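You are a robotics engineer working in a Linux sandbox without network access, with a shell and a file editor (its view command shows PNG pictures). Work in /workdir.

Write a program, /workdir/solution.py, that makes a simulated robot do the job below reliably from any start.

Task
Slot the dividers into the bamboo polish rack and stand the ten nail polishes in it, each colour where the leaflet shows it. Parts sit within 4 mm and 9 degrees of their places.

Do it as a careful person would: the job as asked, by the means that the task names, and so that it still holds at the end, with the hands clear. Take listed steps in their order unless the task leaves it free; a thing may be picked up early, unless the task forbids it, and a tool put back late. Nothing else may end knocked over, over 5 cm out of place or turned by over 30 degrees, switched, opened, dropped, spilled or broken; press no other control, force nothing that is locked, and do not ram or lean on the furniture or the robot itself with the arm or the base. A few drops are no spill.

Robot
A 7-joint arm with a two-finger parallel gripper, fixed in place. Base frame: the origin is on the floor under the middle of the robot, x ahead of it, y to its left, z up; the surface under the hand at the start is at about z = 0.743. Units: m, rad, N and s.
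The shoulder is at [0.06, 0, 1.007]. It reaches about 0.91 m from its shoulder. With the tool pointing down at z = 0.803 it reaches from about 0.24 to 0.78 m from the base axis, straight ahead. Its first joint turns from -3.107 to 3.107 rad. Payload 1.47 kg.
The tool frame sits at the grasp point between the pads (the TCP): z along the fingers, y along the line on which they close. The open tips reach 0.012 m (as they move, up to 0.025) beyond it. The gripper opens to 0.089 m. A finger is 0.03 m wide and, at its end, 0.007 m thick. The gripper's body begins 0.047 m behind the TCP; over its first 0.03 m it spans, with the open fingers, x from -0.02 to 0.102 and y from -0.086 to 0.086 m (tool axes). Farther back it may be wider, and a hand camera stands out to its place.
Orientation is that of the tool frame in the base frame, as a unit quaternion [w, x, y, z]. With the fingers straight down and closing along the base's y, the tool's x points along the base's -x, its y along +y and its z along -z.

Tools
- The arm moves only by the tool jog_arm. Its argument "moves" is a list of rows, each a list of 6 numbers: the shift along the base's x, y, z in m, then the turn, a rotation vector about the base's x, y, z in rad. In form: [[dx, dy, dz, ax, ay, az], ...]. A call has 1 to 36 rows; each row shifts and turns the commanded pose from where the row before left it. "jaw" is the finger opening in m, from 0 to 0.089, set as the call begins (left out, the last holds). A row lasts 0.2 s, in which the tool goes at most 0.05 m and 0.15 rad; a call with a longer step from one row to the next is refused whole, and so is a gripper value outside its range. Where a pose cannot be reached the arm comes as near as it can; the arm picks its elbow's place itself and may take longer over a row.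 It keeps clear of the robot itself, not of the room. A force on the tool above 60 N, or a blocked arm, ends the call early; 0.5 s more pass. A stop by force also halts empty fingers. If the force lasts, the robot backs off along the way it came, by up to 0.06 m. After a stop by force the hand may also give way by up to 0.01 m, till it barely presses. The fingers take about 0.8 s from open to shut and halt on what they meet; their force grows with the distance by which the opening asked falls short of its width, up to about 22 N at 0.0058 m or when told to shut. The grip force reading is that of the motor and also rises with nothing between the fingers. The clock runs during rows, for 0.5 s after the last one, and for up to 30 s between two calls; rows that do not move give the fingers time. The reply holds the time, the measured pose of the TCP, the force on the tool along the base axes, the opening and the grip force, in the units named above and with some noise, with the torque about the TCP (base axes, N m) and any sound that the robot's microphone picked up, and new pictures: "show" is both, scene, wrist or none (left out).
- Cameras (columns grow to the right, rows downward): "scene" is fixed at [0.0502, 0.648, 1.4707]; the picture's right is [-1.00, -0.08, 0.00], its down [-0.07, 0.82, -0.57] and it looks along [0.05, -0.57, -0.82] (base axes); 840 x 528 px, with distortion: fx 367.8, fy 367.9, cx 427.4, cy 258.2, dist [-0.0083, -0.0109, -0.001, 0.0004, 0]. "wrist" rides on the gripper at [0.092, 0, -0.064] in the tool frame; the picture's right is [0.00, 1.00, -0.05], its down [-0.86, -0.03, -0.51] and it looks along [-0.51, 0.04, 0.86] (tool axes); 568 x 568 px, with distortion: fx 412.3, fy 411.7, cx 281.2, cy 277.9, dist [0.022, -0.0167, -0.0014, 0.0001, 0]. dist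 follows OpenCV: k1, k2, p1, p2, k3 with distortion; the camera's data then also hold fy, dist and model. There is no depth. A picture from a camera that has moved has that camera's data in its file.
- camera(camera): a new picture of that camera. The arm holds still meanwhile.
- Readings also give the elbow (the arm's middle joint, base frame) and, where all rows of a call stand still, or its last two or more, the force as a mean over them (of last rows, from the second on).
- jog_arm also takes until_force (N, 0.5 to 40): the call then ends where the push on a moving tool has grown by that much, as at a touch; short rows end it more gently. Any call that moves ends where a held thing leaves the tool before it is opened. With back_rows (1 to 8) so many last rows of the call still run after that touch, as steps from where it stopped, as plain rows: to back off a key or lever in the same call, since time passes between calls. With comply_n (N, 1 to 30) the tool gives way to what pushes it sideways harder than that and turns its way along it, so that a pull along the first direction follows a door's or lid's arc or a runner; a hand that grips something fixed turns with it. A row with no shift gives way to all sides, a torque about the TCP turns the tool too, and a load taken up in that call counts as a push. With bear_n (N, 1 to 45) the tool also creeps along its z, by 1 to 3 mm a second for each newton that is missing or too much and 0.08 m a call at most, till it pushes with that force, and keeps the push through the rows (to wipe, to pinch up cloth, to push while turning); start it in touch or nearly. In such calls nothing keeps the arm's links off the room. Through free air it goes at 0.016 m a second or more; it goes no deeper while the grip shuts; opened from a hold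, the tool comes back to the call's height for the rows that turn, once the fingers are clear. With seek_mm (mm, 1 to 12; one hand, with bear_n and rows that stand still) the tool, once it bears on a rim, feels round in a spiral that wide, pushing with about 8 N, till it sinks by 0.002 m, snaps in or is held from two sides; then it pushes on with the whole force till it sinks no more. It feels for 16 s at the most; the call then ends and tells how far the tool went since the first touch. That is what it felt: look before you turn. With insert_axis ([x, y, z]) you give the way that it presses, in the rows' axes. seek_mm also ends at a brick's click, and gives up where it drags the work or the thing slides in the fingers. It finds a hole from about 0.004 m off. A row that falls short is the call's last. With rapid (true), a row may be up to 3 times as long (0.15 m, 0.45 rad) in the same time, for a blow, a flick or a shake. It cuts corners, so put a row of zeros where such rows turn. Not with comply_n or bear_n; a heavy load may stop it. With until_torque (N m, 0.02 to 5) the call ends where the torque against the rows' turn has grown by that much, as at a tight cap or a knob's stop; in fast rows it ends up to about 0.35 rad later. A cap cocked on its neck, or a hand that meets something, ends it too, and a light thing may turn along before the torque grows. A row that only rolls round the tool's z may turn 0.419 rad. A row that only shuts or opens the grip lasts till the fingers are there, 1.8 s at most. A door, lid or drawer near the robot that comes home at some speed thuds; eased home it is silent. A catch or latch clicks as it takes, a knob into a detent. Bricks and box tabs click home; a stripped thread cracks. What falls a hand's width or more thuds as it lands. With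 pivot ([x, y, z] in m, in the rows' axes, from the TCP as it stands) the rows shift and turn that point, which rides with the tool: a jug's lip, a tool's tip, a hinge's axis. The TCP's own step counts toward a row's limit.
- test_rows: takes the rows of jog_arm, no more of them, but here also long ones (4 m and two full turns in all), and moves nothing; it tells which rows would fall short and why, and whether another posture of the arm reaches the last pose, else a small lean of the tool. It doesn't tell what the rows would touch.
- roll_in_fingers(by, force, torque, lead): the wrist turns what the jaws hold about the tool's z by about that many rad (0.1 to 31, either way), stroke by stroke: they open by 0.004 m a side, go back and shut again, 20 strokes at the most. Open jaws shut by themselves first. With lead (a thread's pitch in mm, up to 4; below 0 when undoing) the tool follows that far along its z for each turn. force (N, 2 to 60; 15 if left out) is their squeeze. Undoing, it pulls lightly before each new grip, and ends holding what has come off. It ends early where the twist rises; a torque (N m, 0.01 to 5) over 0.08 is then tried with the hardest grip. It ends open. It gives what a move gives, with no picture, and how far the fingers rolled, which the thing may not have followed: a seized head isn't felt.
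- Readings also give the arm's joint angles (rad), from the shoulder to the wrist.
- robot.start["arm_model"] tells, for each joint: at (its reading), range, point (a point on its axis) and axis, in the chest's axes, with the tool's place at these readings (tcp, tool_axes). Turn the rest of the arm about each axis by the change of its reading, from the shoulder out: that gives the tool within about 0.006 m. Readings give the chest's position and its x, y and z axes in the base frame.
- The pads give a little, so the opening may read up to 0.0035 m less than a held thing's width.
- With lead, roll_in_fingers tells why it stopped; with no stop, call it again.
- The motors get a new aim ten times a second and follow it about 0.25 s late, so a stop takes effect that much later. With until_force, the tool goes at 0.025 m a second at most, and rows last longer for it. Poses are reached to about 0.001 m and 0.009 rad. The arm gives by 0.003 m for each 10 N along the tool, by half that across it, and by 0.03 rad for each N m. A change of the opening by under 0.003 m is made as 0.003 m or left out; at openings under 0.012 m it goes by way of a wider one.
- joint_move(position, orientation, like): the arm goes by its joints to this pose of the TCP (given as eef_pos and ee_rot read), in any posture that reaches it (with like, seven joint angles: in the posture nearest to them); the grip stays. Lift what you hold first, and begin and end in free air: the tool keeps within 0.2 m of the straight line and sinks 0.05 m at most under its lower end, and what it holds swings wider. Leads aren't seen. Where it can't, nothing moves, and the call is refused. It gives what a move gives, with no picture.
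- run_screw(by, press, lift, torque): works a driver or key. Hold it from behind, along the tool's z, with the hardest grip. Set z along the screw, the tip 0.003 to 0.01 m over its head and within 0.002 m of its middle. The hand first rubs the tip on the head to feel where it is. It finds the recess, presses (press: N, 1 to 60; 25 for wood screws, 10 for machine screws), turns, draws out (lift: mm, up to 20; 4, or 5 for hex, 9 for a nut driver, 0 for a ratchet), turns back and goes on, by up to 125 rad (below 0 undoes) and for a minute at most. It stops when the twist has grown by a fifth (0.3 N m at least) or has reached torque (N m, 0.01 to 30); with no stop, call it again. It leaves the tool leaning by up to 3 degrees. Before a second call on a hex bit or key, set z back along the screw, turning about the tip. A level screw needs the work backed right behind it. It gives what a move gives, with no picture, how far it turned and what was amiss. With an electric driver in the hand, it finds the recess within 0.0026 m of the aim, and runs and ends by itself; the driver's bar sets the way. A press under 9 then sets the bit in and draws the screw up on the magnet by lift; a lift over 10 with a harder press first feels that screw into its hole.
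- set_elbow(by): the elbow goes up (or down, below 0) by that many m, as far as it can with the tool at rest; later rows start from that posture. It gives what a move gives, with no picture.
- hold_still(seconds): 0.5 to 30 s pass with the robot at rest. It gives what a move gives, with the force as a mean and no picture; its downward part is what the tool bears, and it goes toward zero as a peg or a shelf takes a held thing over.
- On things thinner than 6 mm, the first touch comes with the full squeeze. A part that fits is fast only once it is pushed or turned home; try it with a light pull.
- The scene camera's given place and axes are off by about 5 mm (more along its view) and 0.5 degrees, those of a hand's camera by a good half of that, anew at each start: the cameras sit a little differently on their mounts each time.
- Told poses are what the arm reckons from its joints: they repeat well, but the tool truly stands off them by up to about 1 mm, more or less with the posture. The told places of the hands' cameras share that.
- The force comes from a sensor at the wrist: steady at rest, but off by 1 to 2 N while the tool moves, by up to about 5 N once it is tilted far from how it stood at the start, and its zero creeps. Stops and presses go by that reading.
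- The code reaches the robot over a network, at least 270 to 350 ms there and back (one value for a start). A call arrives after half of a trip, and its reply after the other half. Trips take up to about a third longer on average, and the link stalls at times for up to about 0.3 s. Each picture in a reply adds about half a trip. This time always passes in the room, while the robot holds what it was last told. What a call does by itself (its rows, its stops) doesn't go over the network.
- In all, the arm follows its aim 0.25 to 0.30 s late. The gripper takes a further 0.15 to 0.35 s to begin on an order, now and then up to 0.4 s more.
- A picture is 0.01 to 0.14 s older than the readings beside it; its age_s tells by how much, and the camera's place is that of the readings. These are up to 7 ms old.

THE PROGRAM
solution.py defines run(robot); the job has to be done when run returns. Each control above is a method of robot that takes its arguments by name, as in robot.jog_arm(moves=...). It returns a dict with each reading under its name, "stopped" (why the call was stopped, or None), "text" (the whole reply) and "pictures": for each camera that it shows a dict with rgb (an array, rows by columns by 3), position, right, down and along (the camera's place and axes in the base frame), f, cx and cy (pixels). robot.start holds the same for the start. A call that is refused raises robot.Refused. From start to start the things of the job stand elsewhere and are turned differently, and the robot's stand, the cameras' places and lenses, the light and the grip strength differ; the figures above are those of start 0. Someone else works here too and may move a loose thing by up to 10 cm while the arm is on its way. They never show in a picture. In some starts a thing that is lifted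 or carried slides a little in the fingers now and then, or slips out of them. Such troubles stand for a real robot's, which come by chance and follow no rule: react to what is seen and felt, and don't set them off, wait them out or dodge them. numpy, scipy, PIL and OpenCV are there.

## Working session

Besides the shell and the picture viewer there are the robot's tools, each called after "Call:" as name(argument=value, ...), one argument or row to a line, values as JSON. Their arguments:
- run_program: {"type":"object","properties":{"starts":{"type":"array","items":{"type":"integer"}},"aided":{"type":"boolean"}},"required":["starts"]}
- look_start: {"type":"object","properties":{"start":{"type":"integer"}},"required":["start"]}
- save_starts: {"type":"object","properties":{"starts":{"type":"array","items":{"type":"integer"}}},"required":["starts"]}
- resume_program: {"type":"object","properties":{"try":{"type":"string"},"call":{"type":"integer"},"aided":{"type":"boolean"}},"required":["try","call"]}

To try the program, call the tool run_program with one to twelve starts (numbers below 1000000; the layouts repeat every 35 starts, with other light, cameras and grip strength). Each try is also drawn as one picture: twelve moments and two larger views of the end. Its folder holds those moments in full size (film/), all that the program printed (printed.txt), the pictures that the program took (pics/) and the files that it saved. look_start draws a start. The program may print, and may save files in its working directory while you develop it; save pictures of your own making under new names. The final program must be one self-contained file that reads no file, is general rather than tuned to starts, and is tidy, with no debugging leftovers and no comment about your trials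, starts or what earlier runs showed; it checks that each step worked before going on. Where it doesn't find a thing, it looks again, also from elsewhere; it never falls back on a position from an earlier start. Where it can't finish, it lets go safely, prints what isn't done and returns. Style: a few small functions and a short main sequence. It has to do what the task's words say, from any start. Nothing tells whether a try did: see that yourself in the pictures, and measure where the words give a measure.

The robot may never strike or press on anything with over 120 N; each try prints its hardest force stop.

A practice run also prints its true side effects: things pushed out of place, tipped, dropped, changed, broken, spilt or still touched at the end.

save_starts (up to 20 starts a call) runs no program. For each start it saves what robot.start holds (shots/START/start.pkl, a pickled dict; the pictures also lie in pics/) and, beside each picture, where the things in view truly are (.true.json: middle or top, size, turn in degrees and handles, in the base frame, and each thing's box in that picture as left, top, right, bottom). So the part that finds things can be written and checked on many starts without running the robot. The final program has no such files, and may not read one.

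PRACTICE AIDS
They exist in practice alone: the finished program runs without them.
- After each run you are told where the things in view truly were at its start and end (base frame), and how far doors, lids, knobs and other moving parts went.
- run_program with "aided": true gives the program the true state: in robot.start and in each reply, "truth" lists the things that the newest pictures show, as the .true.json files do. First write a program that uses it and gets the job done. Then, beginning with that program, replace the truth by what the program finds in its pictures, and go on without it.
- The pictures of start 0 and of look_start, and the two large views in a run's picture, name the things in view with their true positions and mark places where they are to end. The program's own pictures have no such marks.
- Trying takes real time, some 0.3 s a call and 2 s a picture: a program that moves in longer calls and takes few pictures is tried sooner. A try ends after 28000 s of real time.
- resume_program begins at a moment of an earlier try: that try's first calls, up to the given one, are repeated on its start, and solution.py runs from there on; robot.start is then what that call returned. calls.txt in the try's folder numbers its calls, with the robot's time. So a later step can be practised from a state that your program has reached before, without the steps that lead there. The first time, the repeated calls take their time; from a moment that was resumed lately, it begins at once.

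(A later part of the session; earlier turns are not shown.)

```bash
cd /workdir && cat src/a_geometry.py src/b_models.py src/c_vision.py
```

```text
"""Assemble the bamboo polish rack: dividers first, then the polishes as the leaflet shows them.

Things are found by fitting their outlines to the hand camera's pictures. Poses are 4 x 4
matrices in the base frame; the pose of a part also carries the scale of the kit.
"""
import collections
import contextlib
import copy
import functools
import itertools

import cv2
import numpy as np
from scipy import ndimage
from scipy.optimize import linear_sum_assignment
from scipy.spatial import ConvexHull
from scipy.spatial.transform import Rotation

X, Y, Z = np.eye(3)


# ---------------------------------------------------------------- geometry

def pose(shift=(0, 0, 0), turn=(0, 0, 0), scale=1.0):
    matrix = np.eye(4)
    matrix[:3, :3] = cv2.Rodrigues(np.array(turn, float))[0] * scale
    matrix[:3, 3] = shift
    return matrix


def apply(matrix, points):
    return np.asarray(points) @ matrix[:3, :3].T + matrix[:3, 3]


def unit(vectors):
    return vectors / (np.linalg.norm(vectors, axis=-1, keepdims=True) + 1e-12)


def rigid(matrix):
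    """The same pose without its scale."""
    return matrix @ pose(scale=1 / np.linalg.norm(matrix[:3, 0]))


def nudged(matrix, shift=(0, 0, 0), turn=(0, 0, 0), scale=1.0):
    """The pose shifted along, and turned on the spot about, the base axes."""
    return pose(matrix[:3, 3] + shift, turn, scale) @ pose(-matrix[:3, 3]) @ matrix


def turn_between(start, end):
    return Rotation.from_matrix(rigid(end)[:3, :3] @ rigid(start)[:3, :3].T).as_rotvec()


def heading(vector):
    return np.arctan2(vector[1], vector[0])


def level(angle):
    return np.array([np.cos(angle), np.sin(angle), 0.0])


def wrapped(angle, period=2 * np.pi):
    return (angle + period / 2) % period - period / 2


def box(xs, ys, zs):
    return np.array(list(itertools.product(xs, ys, zs)), float)


class Shape:
    """A union of convex solids, with points along the edges that it really has."""

    def __init__(self, solids, spacing=0.002, crease=0.4):
        self.solids, self.corners = solids, np.vstack(solids)
        self.middle = (self.corners.min(axis=0) + self.corners.max(axis=0)) / 2
        self.radius = np.linalg.norm(self.corners, axis=1).max()
        hulls = [ConvexHull(solid) for solid in solids]
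        self.planes = [np.unique(hull.equations.round(7), axis=0) for hull in hulls]
        samples = np.concatenate([self.along_edges(hull, spacing) for hull in hulls])
        points, _, one, two = samples.transpose(1, 0, 2)
        sides = [self.distance(points + 1e-4 * unit(way)) < -1e-6 for way in (one - two, two - one, one + two)]
        real = (np.sum(sides, axis=0) == 0) | (sides[2] & (sides[0] ^ sides[1]))
        self.points, self.tangents, self.one, self.two = samples[real].transpose(1, 0, 2)
        self.sharp = np.sum(self.one * self.two, axis=1) < crease

    @staticmethod
    def along_edges(hull, spacing):
        samples = []
        for face, neighbours in enumerate(hull.neighbors):
            for corner, other in enumerate(neighbours):
                one, two = hull.equations[[face, other], :3]
                if other > face and one @ two < 0.9999:
                    a, b = hull.points[np.delete(hull.simplices[face], corner)]
                    count = max(1, round(np.linalg.norm((b - a) / spacing)))
                    samples += [(a + (b - a) * (k + 0.5) / count, unit(b - a), one, two) for k in range(count)]
        return np.array(samples)

    def distance(self, points):
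        """About how far the points are outside the shape."""
        return np.min([(points @ p[:, :3].T + p[:, 3]).max(axis=-1) for p in self.planes], axis=0)

    def hides(self, points, eye, margin=-1e-4):
        """Which points the shape, grown by the margin, hides from the eye."""
        hidden = np.zeros(len(points), bool)
        for planes in self.planes:
            near = points @ planes[:, :3].T + planes[:, 3] - margin
            slope = planes[:, :3] @ eye + planes[:, 3] - margin - near + 1e-12
            cross = -near / slope
            hidden |= np.where(slope < 0, cross, 0).max(axis=1).clip(0) < np.where(slope > 0, cross, 1).min(axis=1).clip(None, 1)
        return hidden

    def outline(self, eye):
        """The indices of the edge points that show from the eye."""
        ray = eye - self.points
        one, two = np.sum(ray * self.one, axis=1) > 0, np.sum(ray * self.two, axis=1) > 0
        index = np.flatnonzero((one ^ two) | (one & two & self.sharp))
        return index[~self.hides(self.points[index], eye)]


# ---------------------------------------------------------------- the kit at scale 1, and the hand

PITCH = 0.03665
RACK_X, RACK_Y, RACK_TOP, RACK_FLOOR = 0.099, 0.0441, 0.034, 0.010
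WALL, LINER = 0.006, 0.003
GROOVE, MOUTH, MOUTH_DEPTH = 0.0038, 0.0068, 0.004
LONG, SHORT, DIVIDER_TOP, THICK = 0.0925, 0.0376, 0.036, 0.003
CROSSINGS = PITCH * np.array([-1.5, -0.5, 0.5, 1.5])
CELLS = PITCH * np.array([(column, row, 0) for row in (0.5, -0.5) for column in range(-2, 3)])
BODY, BODY_TOP, NECK, CAP_TOP, CAP = 0.0153, 0.037, 0.043, 0.0778, 0.0145
TRAY_HALVES, TRAY_TOP, TRAY_SLOT = (0.12, 0.115), 0.015, 0.004
PLAN_SCALE, PLAN_TILT, PLAN_HEIGHT = 0.694, np.radians(60), 0.06


def comb(half, slots, across, bottom, top):
    """The teeth of a strip along x whose slots widen at the top."""
    def teeth(width, zs):
        cuts = np.r_[-half, np.add.outer(slots, [-width / 2, width / 2]).ravel(), half]
        return [box(cut, across, zs) for cut in cuts.reshape(-1, 2)]
    shoulder = top - np.sign(top - bottom) * MOUTH_DEPTH
    return [np.vstack(pair) for pair in zip(teeth(GROOVE, (bottom, shoulder)), teeth(MOUTH, [top]))]


def frame_solids(wall):
    x, y, up = RACK_X - wall, RACK_Y - wall, (RACK_FLOOR, RACK_TOP)
    solids = [box((-RACK_X, RACK_X), (-RACK_Y, RACK_Y), (0, RACK_FLOOR))]
    for side in (-1, 1):
        solids += [box((-RACK_X, RACK_X), (side * y, side * RACK_Y), up), box((side * x, side * RACK_X), (-y, y), up)]
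    return solids


def rack_solids():
    x, y, up, solids = RACK_X - WALL, RACK_Y - WALL, (RACK_FLOOR, RACK_TOP), frame_solids(WALL)
    for side in (-1, 1):
        solids += comb(x, CROSSINGS, (side * (y - LINER), side * y), *up)
        solids += [tooth[:, [1, 0, 2]] for tooth in comb(y - LINER, [0], (side * (x - LINER), side * x), *up)]
    return solids


def divider_solids(half, slots, slotted_edge):
    """A slotted strip whose lower edge tapers."""
    faces, middle, edge = (-THICK / 2, THICK / 2), DIVIDER_TOP / 2, np.array([half - 0.001, 0.0005, 0])
    solids = [box((-half, half), faces, (middle, DIVIDER_TOP - slotted_edge))] + comb(half, slots, faces, middle, slotted_edge)
    return [np.vstack([solid.clip((-1, -1, 0.003)), solid[solid[:, 2] == 0].clip(-edge, edge)]) for solid in solids]


def octagon(half, z):
    long, short = (-half, half), (-0.75 * half, 0.75 * half)
    return np.vstack([box(long, short, [z]), box(short, long, [z])])


def circle(radius, z, count=24):
    return np.array([radius * level(2 * np.pi * k / count) + z * Z for k in range(count)])


RACK = Shape(rack_solids())
RACK_SKETCH = Shape(frame_solids(WALL + LINER), 0.012)
TRAY = Shape([np.vstack([circle(0.012, 0) + corner for corner in box((-0.108, 0.108), (-0.103, 0.103), (0, TRAY_TOP))])], 0.006)
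LONG_DIVIDER = Shape(divider_solids(LONG, CROSSINGS, DIVIDER_TOP), (0.005, 0.001, 0.002))
SHORT_DIVIDER = Shape(divider_solids(SHORT, [0], 0), (0.005, 0.001, 0.002))
BOTTLE_CAP = Shape([np.vstack([circle(0.0079, NECK), circle(0.0066, CAP_TOP)])])
BOTTLE = Shape([np.vstack([octagon(0.0117, 0), octagon(BODY, 0.0036), octagon(BODY, BODY_TOP), octagon(0.0095, NECK)]),
                BOTTLE_CAP.corners])
PLAN = Shape([box((-RACK_X, RACK_X), (-RACK_Y, RACK_Y), (-0.001, 0))]
             + [np.vstack([octagon(0.0158, 0), octagon(0.0158, 0.0004)]) + cell for cell in CELLS]
             + [np.vstack([circle(0.007, 0.0004, 12), circle(0.007, 0.0008, 12)]) + cell for cell in CELLS], 0.006)
LEAFLET = Shape([box((-0.5, 0.13), (-0.11, 0.34), (-0.06, 0.005))], 0.1)
PALM = Shape([np.vstack([box((-0.02, 0.02), (-0.055, 0.055), [-0.055]), circle(0.046, -0.15, 12), circle(0.048, -0.29, 12)]),
              box((0.068, 0.117), (-0.028, 0.028), (-0.098, -0.053)), box((0.03, 0.08), (-0.01, 0.01), (-0.12, -0.085)),
              box((-0.056, -0.03), (-0.02, 0.02), (-0.135, -0.085))], 0.015)

DIVIDERS = (LONG_DIVIDER, SHORT_DIVIDER)
IN_HAND = {BOTTLE: BOTTLE, **{shape: Shape(shape.solids, (0.02, 0.0007, 0.02), 0.99) for shape in DIVIDERS}}
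KIT = {TRAY: 2, LONG_DIVIDER: 1, SHORT_DIVIDER: 4, BOTTLE: 10}
Seat = collections.namedtuple("Seat", "name step shape pose")
SEATS = ([Seat("the long divider", 0, LONG_DIVIDER, pose(Z * RACK_FLOOR))]
         + [Seat(f"short divider {k + 1}", 1, SHORT_DIVIDER, pose((x, 0, RACK_FLOOR), Z * np.pi / 2)) for k, x in enumerate(CROSSINGS)]
         + [Seat(f"polish {k % 5 + 1} of the {('back', 'front')[k // 5]} row", 2 + k // 5, BOTTLE, pose(cell + Z * RACK_FLOOR))
            for k, cell in enumerate(CELLS)])


def fingertip(gap):
    """How far the fingertips reach beyond the TCP at this opening."""
    return np.interp(gap, [0, 0.02, 0.05, 0.07, 0.089], [0.0248, 0.0247, 0.0222, 0.018, 0.0115])


def finger_solids(gap):
    tip, half = fingertip(gap), gap / 2
    finger = [box((-0.015, 0.015), (half, half + 0.007), (tip, tip - 0.02)),
              box((-0.016, 0.016), (half, half + 0.0125), (tip - 0.019, tip - 0.045)),
              np.vstack([box((-0.018, 0.018), (half, half + width), [tip - back]) for width, back in ((0.019, 0.043), (0.043, 0.062), (0.048, 0.08))])]
    return finger + [solid * [1, -1, 1] for solid in finger]


# ---------------------------------------------------------------- pictures and outline fitting

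TILE = 0.08
COLOUR_AXES = np.array([[0.40, 0.40, 0.40], [1.0, -1.0, 0.0], [0.55, 0.55, -1.1]], np.float32)


def sample(image, pixels):
    flat = np.asarray(pixels, np.float32).reshape(-1, 2)
    grid = np.resize(flat, (-(-len(flat) // 1024) or 1, 1024, 2))
    values = cv2.remap(image, grid, None, cv2.INTER_LINEAR, borderMode=cv2.BORDER_REPLICATE)
    return values.reshape(-1, *image.shape[2:])[:len(flat)].reshape(pixels.shape[:-1] + image.shape[2:])


class View:
    """A picture of the hand camera; `mount` corrects the place that is told for that camera."""

    def __init__(self, picture, tool, gap, mount):
        axes = Rotation.from_matrix(np.column_stack([picture[key] for key in ("right", "down", "along")]))
        self.told, self.tool, self.mount = pose(picture["position"], axes.as_rotvec()), tool, mount
        self.lens = np.array([[picture["f"], 0, picture["cx"]], [0, picture.get("fy", picture["f"]), picture["cy"]], [0, 0, 1]])
        rgb, distortion = np.ascontiguousarray(picture["rgb"]), np.array(picture.get("dist", np.zeros(5)), float)
        source = cv2.initUndistortRectifyMap(self.lens, distortion, None, self.lens, rgb.shape[1::-1], cv2.CV_32FC2)[0]
        self.rgb = cv2.remap(rgb, source, None, cv2.INTER_CUBIC, borderMode=cv2.BORDER_REPLICATE)
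        self.tones = cv2.GaussianBlur(self.rgb.astype(np.float32), (0, 0), 0.7) @ COLOUR_AXES.T
        inside = np.all((source > 2) & (source < np.subtract(rgb.shape[1::-1], 3)), axis=2)
        self.free = np.pad(inside[2:-2, 2:-2], 2).astype(np.float32)
        self.cover(finger_solids(gap), tool, 14)

    @property
    def camera(self):
        return self.told @ self.mount

    @property
    def eye(self):
        return self.camera[:3, 3]

    def cover(self, solids, place, margin):
        """Mark the part of the picture that these solids fill."""
        for solid in solids:
            rim = cv2.convexHull(self.project(apply(place, solid)).astype(np.int32))
            cv2.fillConvexPoly(self.free, rim, 0)
            cv2.polylines(self.free, [rim], True, 0, 2 * margin)

    def project(self, points):
        local = apply(np.linalg.inv(self.camera), points) @ self.lens.T
        return (local[..., :2] / np.maximum(local[..., 2:], 1e-3)).clip(-5000, 5000)

    def shows(self, points):
        return sample(self.free, self.project(points)) > 0.99

    def sees(self, points, others):
        """Which of the points are in the picture with none of the other things before them."""
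        seen = self.shows(points)
        for shape, place in others if len(points) else []:
            if np.linalg.norm((points - place[:3, 3])[:, :2], axis=1).min() < shape.radius + 0.04:
                back = np.linalg.inv(place)
                seen &= ~shape.hides(apply(back, points), apply(back, self.eye), 0.0008)
        return seen

    def outline(self, shape, place, others=()):
        """The shape's edge points that show, in its own frame, with their pixels and the normals there."""
        index = shape.outline(apply(np.linalg.inv(place), self.eye))
        index = index[self.sees(apply(place, shape.points[index]), others)]
        points = shape.points[index]
        pixels = self.project(apply(place, points))
        along = unit(self.project(apply(place, points + 1e-4 * shape.tangents[index])) - pixels)
        return points, pixels, along[:, ::-1] * [1, -1]

    def profiles(self, pixels, normals, offsets):
        """The contrast across each edge point at these offsets."""
        along = normals[:, None, ::-1] * [1, -1]
        spots = pixels[:, None] + offsets[:, None] * normals[:, None]
        ahead, behind = (sum(sample(self.tones, spots + side * normals[:, None] + k * along) for k in (-1.5, 0, 1.5)) / 3
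                         for side in (0.75, -0.75))
        light = (ahead + behind)[..., 0].mean(axis=1, keepdims=True) / 2
        return np.linalg.norm(ahead - behind, axis=-1) / (light + 40)

    def nearest_edges(self, pixels, normals, reach):
        """How far along its normal each point is from the likeliest edge, and how clear that edge is."""
        offsets = np.arange(-np.ceil(2 * reach) - 1, np.ceil(2 * reach) + 1.1, 0.5)
        contrast = self.profiles(pixels, normals, offsets)
        left, middle, right = contrast[:, :-2], contrast[:, 1:-1], contrast[:, 2:]
        clear = (middle >= left) * (middle > right) * middle ** 2 / (middle ** 2 + 0.04 ** 2)
        best = np.arange(len(pixels)), np.argmax(clear * np.exp(-0.5 * (offsets[1:-1] / reach) ** 2), axis=1)
        vertex = (left - right)[best] / (2 * (left - 2 * middle + right)[best] - 1e-9)
        return offsets[1:-1][best[1]] + 0.5 * vertex.clip(-1, 1), clear[best]

    def edge_maps(self):
        """For each of eight directions, at half size: how much more of an edge lies near a pixel than all around it."""
        across, down = (cv2.Sobel(self.tones, -1, *order, scale=0.19) for order in ((1, 0), (0, 1)))
        light = cv2.blur(self.tones[..., 0], (9, 9)) + 40
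        contrast = np.array([np.linalg.norm(across * np.cos(a) + down * np.sin(a), axis=2) for a in np.arange(8) * np.pi / 8]) / light
        clear = contrast ** 2 / (contrast ** 2 + 0.07 ** 2) * (contrast / (contrast.max(axis=0) + 1e-6)) ** 6 * self.free
        spread = [cv2.pyrDown(cv2.blur(cv2.dilate(layer.astype(np.float32), np.ones((5, 5))), (5, 5))) for layer in clear]
        return np.array([np.pad((layer - cv2.blur(layer, (25, 25)))[1:-1, 1:-1], 1) for layer in spread])

    def likeness(self, shape, place, shifts):
        """How well the shape's outline meets edges after each of these shifts."""
        index = shape.outline(apply(np.linalg.inv(place), self.eye))
        index = index[::1 + len(index) // 70]
        points = apply(place, shape.points[index])
        along = self.project(points + 1e-4 * shape.tangents[index] @ place[:3, :3].T) - self.project(points)
        layers = np.round(heading(along.T) * 8 / np.pi + 4).astype(int) % 8
        to_picture = self.lens @ self.camera[:3, :3].T
        local = (to_picture @ (points - self.eye).T).astype(np.float32)[:, :, None] + (to_picture @ shifts.T).astype(np.float32)[:, None]
        _, height, width = self.edge_maps.shape
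        column, row = (local[:2] / (2 * local[2]) + 0.5).astype(np.int32)
        return self.edge_maps.take((layers[:, None] * height + row.clip(0, height - 1)) * width + column.clip(0, width - 1)).mean(axis=0)


def fit(shape, views, model, spreads, reaches=(5, 3, 2, 1.5, 1), others=()):
    """The parameters, near zero by their spreads, with which the shape lies on the views' edges.

    model(parameters, view) gives the shape's pose and that of the view's camera."""
    spreads = np.array(spreads, float)
    x = np.zeros(len(spreads))
    for reach in reaches:
        rows, misses, weights = [], [], []
        for view in views:
            def seen(values):
                place, camera = model(values * spreads, view)
                return view.camera @ np.linalg.inv(camera) @ place
            points, pixels, normals = view.outline(shape, seen(x), others)
            if len(points):
                miss, clear = view.nearest_edges(pixels, normals, reach)
                moved = [view.project(apply(seen(x + step), points)) - pixels for step in 1e-3 * np.eye(len(x))]
                rows.append(np.sum(np.array(moved) * normals, axis=2).T / 1e-3)
                misses.append(miss)
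                weights.append(clear)
        if not rows:
            break
        rows, misses, weights = np.vstack(rows), np.hstack(misses), np.hstack(weights)
        step = np.zeros(len(x))
        for width in reach * np.array([2, 1, 0.6, 0.4, 0.4]):
            weighted = rows.T * weights / (1 + ((misses - rows @ step) / width) ** 2)
            step = np.linalg.solve(weighted @ rows + np.eye(len(x)), weighted @ misses - x)
        x += step
    return x * spreads


def agreement(shape, place, views, others=()):
    """The share of the shape's outline that lies on clear edges."""
    total, count = 0.0, 10
    for view in views:
        points, pixels, normals = view.outline(shape, place, others)
        if len(points):
            miss, clear = view.nearest_edges(pixels, normals, 1.5)
            total, count = total + np.sum(clear * np.exp(-0.5 * (miss / 1.2) ** 2)), count + len(points)
    return total / count


def best_views(views, points, count):
    """The views that show most of the points, from nearest by and nearest to their middle."""
    middle, ranks = points.mean(axis=0), {}
    for view in views:
        share = view.shows(points).mean()
        if share > 0.35:
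            aside = np.linalg.norm(view.project(middle) - view.lens[:2, 2] * [1, 0.8])
            ranks[view] = np.linalg.norm(view.eye - middle) * (400 + aside) / share ** 3
    return sorted(ranks, key=ranks.get)[:count]


def sweep(shape, stances, views, tiles):
    """The likeliest pose of each stance on each quarter of each tile, the best first."""
    ticks = np.arange(0.002, TILE / 2, 0.004)
    shifts, found = box((-TILE / 2, 0), (-TILE / 2, 0), [0])[:, None] + box(ticks, ticks, [0]), []
    for tile in tiles:
        near = best_views(views, tile + circle(max(TILE / 2, 0.8 * shape.radius), 0.02, 8), 3)
        for stance in stances if near else []:
            scores = sum(view.likeness(shape, pose(tile) @ stance, shifts.reshape(-1, 3)) for view in near) / (len(near) + 0.5)
            found += [(row.max(), tile + quarter[row.argmax()], stance) for quarter, row in zip(shifts, scores.reshape(4, -1))]
    return [pose(spot) @ stance for _, spot, stance in sorted(found, key=lambda entry: -entry[0])[:2000]]


def refit(shape, place, views, spreads, reaches=(7, 5, 3, 2, 1.5, 1), others=()):
    """The pose fitted to the views, as far as the spreads of its shift, turn and scale allow."""
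    free = np.eye(7)[np.flatnonzero(spreads)]

    def model(values, view=None):
        change = values @ free
        return nudged(place, change[:3], change[3:6], 1 + change[6]), view and view.camera
    return model(fit(shape, views, model, free @ spreads, reaches, others))[0]


def relocate(shape, place, views, others):
    """The best of the poses near this one on the same support, and its agreement."""
    poses = [refit(shape, pose(shift) @ place, views, (0.003, 0.003, 0, 0, 0, 0.04, 0), (5, 3, 2, 1.5, 1), others)
             for shift in [0 * Z, *circle(0.0035, 0, 6)]]
    return max(((agreement(shape, near, views, others), near) for near in poses), key=lambda pair: pair[0])


def search(shape, stances, views, tiles, spreads, tries, others=(), possible=lambda place: True):
    """Fitted poses of the shape with their agreement, the best first."""
    tried, found = [], []
    for place in sweep(shape, stances, views, tiles):
        middle = apply(place, shape.middle)
        if len(found) < tries and sum(np.linalg.norm(middle - other) < 0.02 for other in tried) < 3 and possible(place):
            near = best_views(views, apply(place, shape.corners), 4)
            place = refit(shape, place, near, spreads, others=others)
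            tried.append(middle)
            found.append((agreement(shape, place, near, others), place))
    return sorted(found, key=lambda pair: -pair[0])
```

```bash
cd /workdir && cat src/d_arm.py src/e_scene.py
```

```text
# ---------------------------------------------------------------- the arm

SHOULDER = np.array([0.06, 0.0, 1.007])
UPPER_ARM, FOREARM, WRIST_OFFSET, TOOL_LENGTH = 0.2977, 0.3512, 0.076, 0.247
UPPER_BEND, FORE_BEND = 0.1773, 0.2225
REACH, OPEN, TABLE = 0.643, 0.089, 0.743
CAMERA, SIGHT = np.array([0.09, 0.0, -0.066]), unit(np.array([-0.42, 0.0, 0.907]))


class Trouble(Exception):
    """A step did not work out."""


def azimuth(point):
    return heading(point - SHOULDER)


def around(radius, facing, z):
    return SHOULDER * [1, 1, 0] + radius * level(facing) + z * Z


def tool_pose(point, facing, lean=0.0, side=0.0):
    """The tool pointing down, its camera toward `facing`; its tip leans that way by `lean` and across it by `side`."""
    return pose(point, Z * facing) @ pose(turn=X * side) @ pose(turn=-Y * lean) @ pose(turn=X * np.pi)


def wrist(tool):
    """The wrist's centre as seen from the shoulder."""
    behind = tool[:3, 3] - TOOL_LENGTH * tool[:3, 2] - SHOULDER
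    return behind - WRIST_OFFSET * unit(behind - tool[:3, 2] * (behind @ tool[:3, 2]))


def stretch(tool):
    return np.linalg.norm(wrist(tool))


def posture(tool):
    """Rough joint angles for this pose, with the elbow up."""
    centre, span = wrist(tool), stretch(tool)
    elbow = np.arccos(np.clip((span ** 2 - UPPER_ARM ** 2 - FOREARM ** 2) / (2 * UPPER_ARM * FOREARM), -1, 1))
    upper = np.arccos(centre[2] / span) - np.arctan2(FOREARM * np.sin(elbow), UPPER_ARM + FOREARM * np.cos(elbow))
    forearm = pose(turn=Z * heading(centre)) @ pose(turn=Y * (upper + elbow + FORE_BEND))
    x, y, z = tool[:3, 2] @ forearm[:3, :3]
    twist = wrapped(np.arctan2(y, x), np.pi)
    bend = np.arctan2(x * np.cos(twist) + y * np.sin(twist), z)
    roll = heading(-tool[:3, 0] @ (forearm @ pose(turn=Z * twist) @ pose(turn=Y * bend))[:3, :3])
    return [heading(centre), upper - UPPER_BEND, 0.0, elbow + UPPER_BEND + FORE_BEND, twist, bend, roll]


def reckoned(start, joints):
    """The tool's pose at these joint angles."""
    model, chain = start["arm_model"], pose(start["chest position"])
    for point, axis, turn in zip(np.array(model["point"]), np.array(model["axis"]), joints - model["at"]):
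        chain = chain @ pose(point, axis * turn) @ pose(-point)
    return chain @ pose(model["tcp"], Rotation.from_matrix(np.transpose(model["tool_axes"])).as_rotvec())


def within_reach(tool):
    """The pose, drawn toward the robot as far as that is needed."""
    for _ in range(100):
        if stretch(tool) <= REACH:
            break
        tool = nudged(tool, -0.002 * level(heading(wrist(tool))))
    return tool


def way_out(tool):
    """The steepest way up along the pads."""
    return unit(Z - tool[:3, 1] * tool[2, 1])


def hand_points(gap):
    return np.vstack([PALM.points, finger_points(round(gap, 3))])


@functools.lru_cache
def finger_points(gap):
    return np.vstack([Shape(finger_solids(gap), 0.005).points] + finger_solids(gap))


def rows_between(start, goal, step):
    move = np.r_[goal[:3, 3] - start[:3, 3], turn_between(start, goal)]
    count = int(max(1, np.ceil(np.linalg.norm(move[:3]) / step), np.ceil(np.linalg.norm(move[3:]) / min(0.12, 10 * step))))
    return [(move / count).tolist()] * count


class Arm:
    """The robot with its latest readings. `load` is the part that it carries, and `held` its pose in the tool's frame."""

    def __init__(self, robot):
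        self.robot, self.mount, self.safe_height = robot, np.eye(4), TABLE + 0.15
        self.load = self.held = None
        self.note(robot.start)

    def note(self, reply):
        w, x, y, z = reply["ee_rot"]
        self.tool = pose(reply["eef_pos"], Rotation.from_quat([x, y, z, w]).as_rotvec())
        self.gap, self.joints, self.stopped = reply["finger_gap"], reply["joint angles"], reply["stopped"]
        if self.load is not None and self.gap < 0.001:
            self.load = None
            raise Trouble("a part slipped out of the fingers")

    def look(self):
        return View(self.robot.camera(camera="wrist")["pictures"]["wrist"], self.tool, self.gap, self.mount)

    def jaw(self, gap):
        self.note(self.robot.jog_arm(moves=[[0.0] * 6], jaw=float(gap)))

    def pinch(self):
        """Shut the fingers with their tips resting on what is just below them."""
        self.feel(nudged(self.tool, -Z * 0.012), 2.5)
        self.note(self.robot.jog_arm(moves=[[0.0] * 6] * 8, jaw=0.0, bear_n=2.0))

    def feel(self, goal, force=4.0):
        """Go slowly to the pose or to the first touch; gives the distance that is left."""
        self.note(self.robot.jog_arm(moves=rows_between(self.tool, goal, 0.003)[:36], until_force=force))
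        return np.linalg.norm(goal[:3, 3] - self.tool[:3, 3])

    def jog(self, *goals, step=0.02):
        """Go straight from pose to pose."""
        rows = [row for pair in zip((self.tool,) + goals, goals) for row in rows_between(*pair, step)]
        for first in range(0, len(rows), 36):
            self.note(self.robot.jog_arm(moves=rows[first:first + 36]))
            if self.stopped:
                raise Trouble(f"the arm was stopped: {self.stopped}")

    def lowest(self, tool):
        """The height of the lowest point of hand and load."""
        points = hand_points(self.gap) if self.load is None else np.vstack([hand_points(self.gap), apply(self.held, self.load.shape.corners)])
        return apply(tool, points)[:, 2].min()

    def way_up(self, tool, spare=0.0):
        """Poses from this one up to where hand and load clear all that stands on the table."""
        rise = max(0, self.safe_height + spare - self.lowest(tool))
        return [tool] + [within_reach(nudged(tool, Z * up)) for up in np.linspace(0, rise, int(1.9 + rise / 0.04))[1:]]

    def rise(self, spare=0.0):
        self.jog(*self.way_up(self.tool, spare)[1:])

    def swing(self, goal, joints, halvings=3):
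        """Go by the joints to above the pose, high enough for the dip on the way; by halves where the arm knows no direct way."""
        path = np.linspace(self.joints, joints, 13)
        heights = [self.lowest(reckoned(self.robot.start, angles)) for angles in path]
        spare = 1.2 * np.max(np.linspace(heights[0], heights[-1], len(path)) - heights)
        self.rise(spare)
        above, middle = self.way_up(goal, spare)[-1], np.add(self.joints, joints) / 2
        x, y, z, w = Rotation.from_matrix(above[:3, :3]).as_quat().tolist()
        try:
            self.note(self.robot.joint_move(position=above[:3, 3].tolist(), orientation=[w, x, y, z], like=path[-1].tolist()))
        except self.robot.Refused:
            if not halvings:
                raise Trouble("the arm finds no way to a pose") from None
            self.swing(within_reach(reckoned(self.robot.start, middle)), middle, halvings - 1)
            self.swing(goal, joints, halvings - 1)
        if self.stopped:
            raise Trouble(f"the arm was stopped: {self.stopped}")

    def travel(self, goal):
        """Go up, over and down to the pose."""
        way = self.way_up(goal)[::-1]
        self.swing(goal, posture(way[0]))
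        self.jog(*way)

    def approach(self, tool, height):
        """Go to this height over the pose: straight if the hand is over it already."""
        goal = within_reach(nudged(tool, way_out(tool) * height))
        aside = np.cross((goal - self.tool)[:3, 3], way_out(tool))
        if np.linalg.norm(aside) < 0.03 and np.linalg.norm(turn_between(self.tool, goal)) < 0.3:
            self.jog(goal)
        else:
            self.travel(goal)

    def look_at(self, point, distance, side=0.0, lean=0.0):
        """A picture of the point, with the camera `side` rad round from beyond it and the tool leaning outward."""
        for outward in np.arange(lean, 1.2, 0.05):
            tool = nudged(tool_pose(point, azimuth(point) + side), turn=np.cross(level(azimuth(point)), Z) * outward)
            tool = tool @ pose(-CAMERA - SIGHT * distance)
            if stretch(tool) < REACH - 0.02:
                break
        self.travel(self.way_up(within_reach(tool))[-1])
        return self.look()


# ---------------------------------------------------------------- what stands where

ON_ITS_SUPPORT = (0.01, 0.01, 0, 0, 0, 0.1, 0)
ANY_WAY = (0.005, 0.005, 0.005, 0.1, 0.1, 0.1, 0)
FLAT = pose(turn=X * np.pi / 2)


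def turned(count, period, scale, tilt=np.eye(4)):
    """Stances with this tilt, turned in even steps about the vertical."""
    return [pose(turn=Z * period * k / count, scale=scale) @ tilt for k in range(count)]


def resting(shape, turn):
    """The pose in which the shape, turned like this, rests with its middle over the origin."""
    return pose(-apply(turn, shape.middle) * [1, 1, 0] - Z * apply(turn, shape.corners)[:, 2].min()) @ turn


def stands(place):
    return rigid(place)[2, 2] > 0.8


def sector(z, near, far, facing, half_angle):
    """The tiles in a sector round the robot."""
    ticks = np.arange(-1.2, 1.2, TILE)
    tiles = box(ticks, ticks, [z])
    radii = np.hypot(*(tiles - SHOULDER).T[:2])
    return tiles[(radii > near) & (radii < far) & (abs(wrapped(heading((tiles - SHOULDER).T) - facing)) < half_angle)]


def paint(views, points, others=()):
    """The colour at these points, as the better lit views show it."""
    seen = [(view, points[view.sees(points, others)]) for view in best_views(views, points, 5)]
    colours = [np.median(sample(view.rgb, view.project(spots)), axis=0) for view, spots in seen if len(spots) > 0.15 * len(points)]
    return np.mean(sorted(colours, key=sum)[len(colours) // 2:] or [np.zeros(3)], axis=0)


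def colour_costs(wanted, seen):
    """How unlike each wanted colour each seen one is, where each set has a light of its own."""
    def tints(colours):
        red, green, blue = (colours / np.mean(colours, axis=0)).T
        hue = np.c_[red - green, 0.4 * (green - blue)]
        return np.c_[hue / (np.linalg.norm(hue, axis=1, keepdims=True) + 0.2), 0.4 * np.log(red + green + blue + 0.3)]
    return np.sum((tints(wanted)[:, None] - tints(seen)) ** 2, axis=2)


class Thing:
    """Something on the table. A part has the number of the seat that is its `goal`, and of the `seat` it sits in."""

    def __init__(self, shape, place, seat=None):
        self.shape, self.pose, self.seat, self.goal, self.colour, self.moves = shape, place, seat, None, None, 0


class Scene:
    """The rack, the trays, the leaflet and the parts as last seen, and the poses in which the hand met something."""

    def __init__(self, rack):
        self.rack, self.table, self.scale = rack, rack[2, 3], np.linalg.norm(rack[:3, 0])
        self.facing, self.things, self.bumps, self.wanted = azimuth(rack[:3, 3]), [], [], None
        self.known = ConvexHull(np.vstack([apply(rack, RACK.corners), SHOULDER + circle(0.3, 0)])[:, :2])

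    def all(self, shape):
        return [thing for thing in self.things if thing.shape is shape]

    def loose(self, *shapes):
        return [thing for shape in shapes for thing in self.all(shape) if thing.seat is None]

    def obstacles(self, without=None):
        return [(RACK, self.rack)] + [(thing.shape, thing.pose) for thing in self.things if thing is not without]

    def open_seats(self):
        return [k for k in range(len(SEATS)) if not any(thing.seat == thing.goal == k for thing in self.things)]

    def move_rack(self, rack):
        for thing in self.things:
            if thing.seat is not None:
                thing.pose = rack @ np.linalg.inv(self.rack) @ thing.pose
        self.rack = rack

    def follow_rack(self, views):
        """Bring the rack's pose up to date; False if the views do not show it near where it was."""
        score, rack = relocate(RACK, self.rack, views, self.obstacles()[1:])
        if score > 0.5:
            self.move_rack(rack)
        return score > 0.5

    def search_rack(self, views):
        stances = [nudged(pose(-self.rack[:3, 3]) @ self.rack, turn=Z * turn) for turn in degrees(-60, 61, 4)]
        tiles = self.rack[:3, 3] + box(*[TILE * np.arange(-1.5, 2)] * 2, [0])
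        for score, rack in search(RACK_SKETCH, stances, views, tiles, ON_ITS_SUPPORT, 15)[:1]:
            if score > 0.35:
                self.move_rack(rack)

    def beyond(self, points):
        """How far the points reach out of the part of the table that is known."""
        return np.max(points[:, :2] @ self.known.equations[:, :2].T + self.known.equations[:, 2] - 0.04, initial=0)

    def free_spots(self, bottle, reserved):
        """The roomiest spots on the trays, away from the reserved points."""
        ticks = np.linspace(-0.08, 0.08, 7)
        spots = np.vstack([apply(tray.pose, box(ticks, ticks, [TRAY_TOP])) for tray in self.all(TRAY)] or [np.zeros((0, 3))])
        others = self.obstacles(None if stands(bottle.pose) else bottle)
        taken = np.vstack([*reserved] + [apply(place, shape.points) for shape, place in others if shape is not TRAY])
        room = np.linalg.norm(spots[:, None, :2] - taken[:, :2], axis=2).min(axis=1).clip(0, 0.09)
        chosen = []
        for k in np.argsort(0.2 * abs(np.hypot(*(spots - SHOULDER).T[:2]) - 0.55) - room):
            if room[k] > 0.04 and all(np.linalg.norm(spots[k] - spot) > 0.06 for spot in chosen):
                chosen.append(spots[k])
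        return chosen[:4]

    def ledges(self, divider):
        """The free poses in which the divider lies on a tray with its upper edge jutting out."""
        poses = [tray.pose @ pose(turn=Z * side * np.pi / 2) @ pose((along, 0.004 - TRAY_HALVES[1 - side % 2], TRAY_TOP)) @ resting(divider.shape, FLAT)
                 for tray in self.all(TRAY) for side in range(4) for along in np.linspace(-0.09, 0.09, 7)]
        return [place for place in poses if all(
            shape is TRAY or shape.distance(apply(np.linalg.inv(there) @ place, divider.shape.points)).min() > 0.006
            for shape, there in self.obstacles(divider))]

    def support(self, points):
        """The height of the table or the tray under each point."""
        on_trays = sum(TRAY.distance(apply(np.linalg.inv(tray.pose), points) * [1, 1, 0] + TRAY.middle) < 0.001 for tray in self.all(TRAY))
        return self.table + on_trays * TRAY_TOP * self.scale

    def possible(self, shape, place):
        """Whether a thing could be like this: resting on something, and not inside anything."""
        points = apply(place, np.vstack([shape.points[::5], shape.corners] + [solid.mean(axis=0) for solid in shape.solids]))
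        slotted = shape in DIVIDERS and abs(place[2, 1]) < 0.3
        propped = shape in DIVIDERS and abs(rigid(place)[2, 1]) < 0.98
        gaps = [np.inf if propped else points[:, 2].min() - self.table]
        for other, there in self.obstacles():
            if np.linalg.norm((there - place)[:3, 3]) < other.radius + shape.radius:
                gap = other.distance(apply(np.linalg.inv(there), points + Z * (TRAY_TOP - TRAY_SLOT) * (slotted and other is TRAY))).min()
                gaps.append(gap - 0.004 * (shape in DIVIDERS and other in DIVIDERS))
        return -0.004 < min(gaps) < 0.005

    def missing(self, shape):
        return KIT[shape] - len(self.all(shape))

    def is_pale(self, divider, place, views):
        """Whether the divider's upper edge is much lighter than the trays all along."""
        trays = [paint(views, apply(tray.pose, circle(0.07, TRAY_TOP))).sum() for tray in self.all(TRAY)]
        half, others = divider.corners[:, 0].max() - 0.01, self.obstacles()
        spots = [apply(place, box((x - 0.002, x, x + 0.002), [0], [DIVIDER_TOP - 0.001])) for x in np.linspace(-half, half, 10)]
        return all(paint(views, spot, others).sum() > 1.3 * np.mean(trays or 0) for spot in spots)

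    def sightings(self, shape, stances, views):
        """Likely poses for the missing things of this shape, each with a score."""
        tiles, others = sector(self.table, 0.25, 0.97, self.facing, 1.15), self.obstacles()
        found = search(shape, stances, views, tiles, ON_ITS_SUPPORT, 16 + 4 * self.missing(shape), others, functools.partial(self.possible, shape))
        for place in [place for score, place in found if 0.4 < score < 0.78 and shape is not TRAY]:
            near = best_views(views, apply(place, shape.corners), 4)
            tilted = refit(shape, place, near, ANY_WAY, (7, 5, 4, 3, 2, 1.5, 1), others)
            found.append((agreement(shape, tilted, near, others) - 0.08, tilted))
        return [(score - 0.22 * (shape in DIVIDERS and not self.is_pale(shape, place, views)), shape, place) for score, place in found if score > 0.5]

    def accept(self, sightings, least):
        for score, shape, place in sorted(sightings, key=lambda entry: -entry[0]):
            if score > least and self.missing(shape) and self.possible(shape, place):
                self.things.append(Thing(shape, place))

    def stances(self, shape, tilt, count, period=2 * np.pi):
        """The ways in which the shape, tilted like this, can rest on the table or on a tray."""
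        return [pose(Z * up * self.scale) @ stance for stance in turned(count, period, self.scale, resting(shape, tilt)) for up in (0, TRAY_TOP)]

    def find_parts(self, views, least):
        """Look for what is still missing, upright things and clear sightings first; True once all is found."""
        if self.missing(TRAY):
            self.accept(self.sightings(TRAY, turned(45, np.pi, self.scale), views), least)
        slotted = [pose(Z * TRAY_SLOT, Z * heading(tray.pose[:3, axis]), self.scale) for tray in self.all(TRAY) for axis in (0, 1)]
        ways = [(shape, slotted) for shape in DIVIDERS] + [(BOTTLE, self.stances(BOTTLE, np.eye(4), 6, np.pi / 2))]
        ways += [(BOTTLE, self.stances(BOTTLE, FLAT @ pose(turn=Z * roll), 30)) for roll in (0, np.pi / 4)]
        ways += [(shape, self.stances(shape, pose(turn=X * tilt), 72)) for tilt in np.radians([90, 60, 120, 25]) for shape in DIVIDERS]
        sightings = []
        for shape, stances in ways:
            if self.missing(shape):
                sightings += self.sightings(shape, stances, views)
                self.accept(sightings, 0.69)
        self.accept(sightings, least)
        self.known = ConvexHull(np.vstack([self.known.points] + [apply(t.pose, t.shape.corners)[:, :2] for t in self.loose(TRAY, BOTTLE)]))
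        for bottle in self.all(BOTTLE):
            bottle.colour = self.colour(bottle, views) if bottle.colour is None else bottle.colour
        return not any(self.missing(seat.shape) for seat in SEATS)

    def check_seat(self, number, views):
        """Note whether the views show a part sitting right in this seat."""
        seat, home = SEATS[number], self.rack @ SEATS[number].pose
        part = next((thing for thing in self.things if thing.seat == number), Thing(seat.shape, home, number))
        others = self.obstacles(part)
        part.pose = refit(seat.shape, home, views, (0.001, 0.001, 0.003, 0.02, 0.02, 0.03, 0), (4, 3, 2, 1.5, 1), others)
        off = np.linalg.norm(apply(part.pose - home, seat.shape.middle))
        sits = agreement(seat.shape, part.pose, views, others) > 0.57 and off < 0.0035 and np.linalg.norm(turn_between(home, part.pose)) < 0.15
        self.things = [thing for thing in self.things if thing is not part] + [part] * bool(sits)

    def assign_goals(self):
        """Give each bottle the seat of its colour, and each divider a free one of its kind."""
        bottles = self.all(BOTTLE)
        if bottles:
            for cell, k in zip(*linear_sum_assignment(colour_costs(self.wanted, np.array([bottle.colour for bottle in bottles])))):
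                bottles[k].goal = len(SEATS) - len(CELLS) + cell
        for shape in DIVIDERS:
            free = [k for k, seat in enumerate(SEATS) if seat.shape is shape and all(thing.seat != k for thing in self.things)]
            for divider in self.all(shape):
                divider.goal = free.pop(0) if divider.seat is None else divider.seat

    def read_leaflet(self, views):
        """Note the ten colours in the leaflet's view from above, the back row first, if the views show it."""
        stances = [pose(turn=Z * (self.facing + turn)) @ pose(turn=X * PLAN_TILT, scale=PLAN_SCALE) for turn in degrees(-138, -40, 8)]
        tiles = sector(self.table + PLAN_HEIGHT, 0.6, 1.2, self.facing, 0.7)
        for score, plan in search(PLAN, stances, views, tiles, (0.02, 0.02, 0.003, 0.03, 0.03, 0.1, 0.01), 12)[:1]:
            if score > 0.72:
                self.things.append(Thing(LEAFLET, plan))
                self.wanted = np.array([paint(views, apply(plan, cell + circle(0.012, 0))) for cell in CELLS])

    def colour(self, bottle, views):
        inside = box((-0.007, 0, 0.007), (-0.007, 0, 0.007), (0.012, 0.02, 0.028, 0.034))
        return paint(views, apply(bottle.pose, inside), self.obstacles(bottle) + [(BOTTLE_CAP, bottle.pose)])

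    def label_signs(self, rack, views):
        """Above zero where the views show the dark label on this pose's front wall, below zero where they show bare wood."""
        spots = apply(rack, box((-0.0265, 0.0265, -0.036, 0.036), [-RACK_Y], np.linspace(0.014, 0.025, 6)))
        signs = 0.0
        for view in views:
            slant = unit(spots.mean(axis=0) - view.eye) @ unit(rack[:3, 1])
            seen = view.sees(spots, self.obstacles()[1:]).reshape(2, -1).all(axis=0)
            if slant > 0.2 and seen.any():
                label, wood = sample(view.tones, view.project(spots))[:, 0].reshape(2, -1)[:, seen]
                signs += slant ** 2 * seen.mean() * np.clip(0.85 - np.median(label / (wood + 1e-3)), -0.15, 0.15)
        return signs
```

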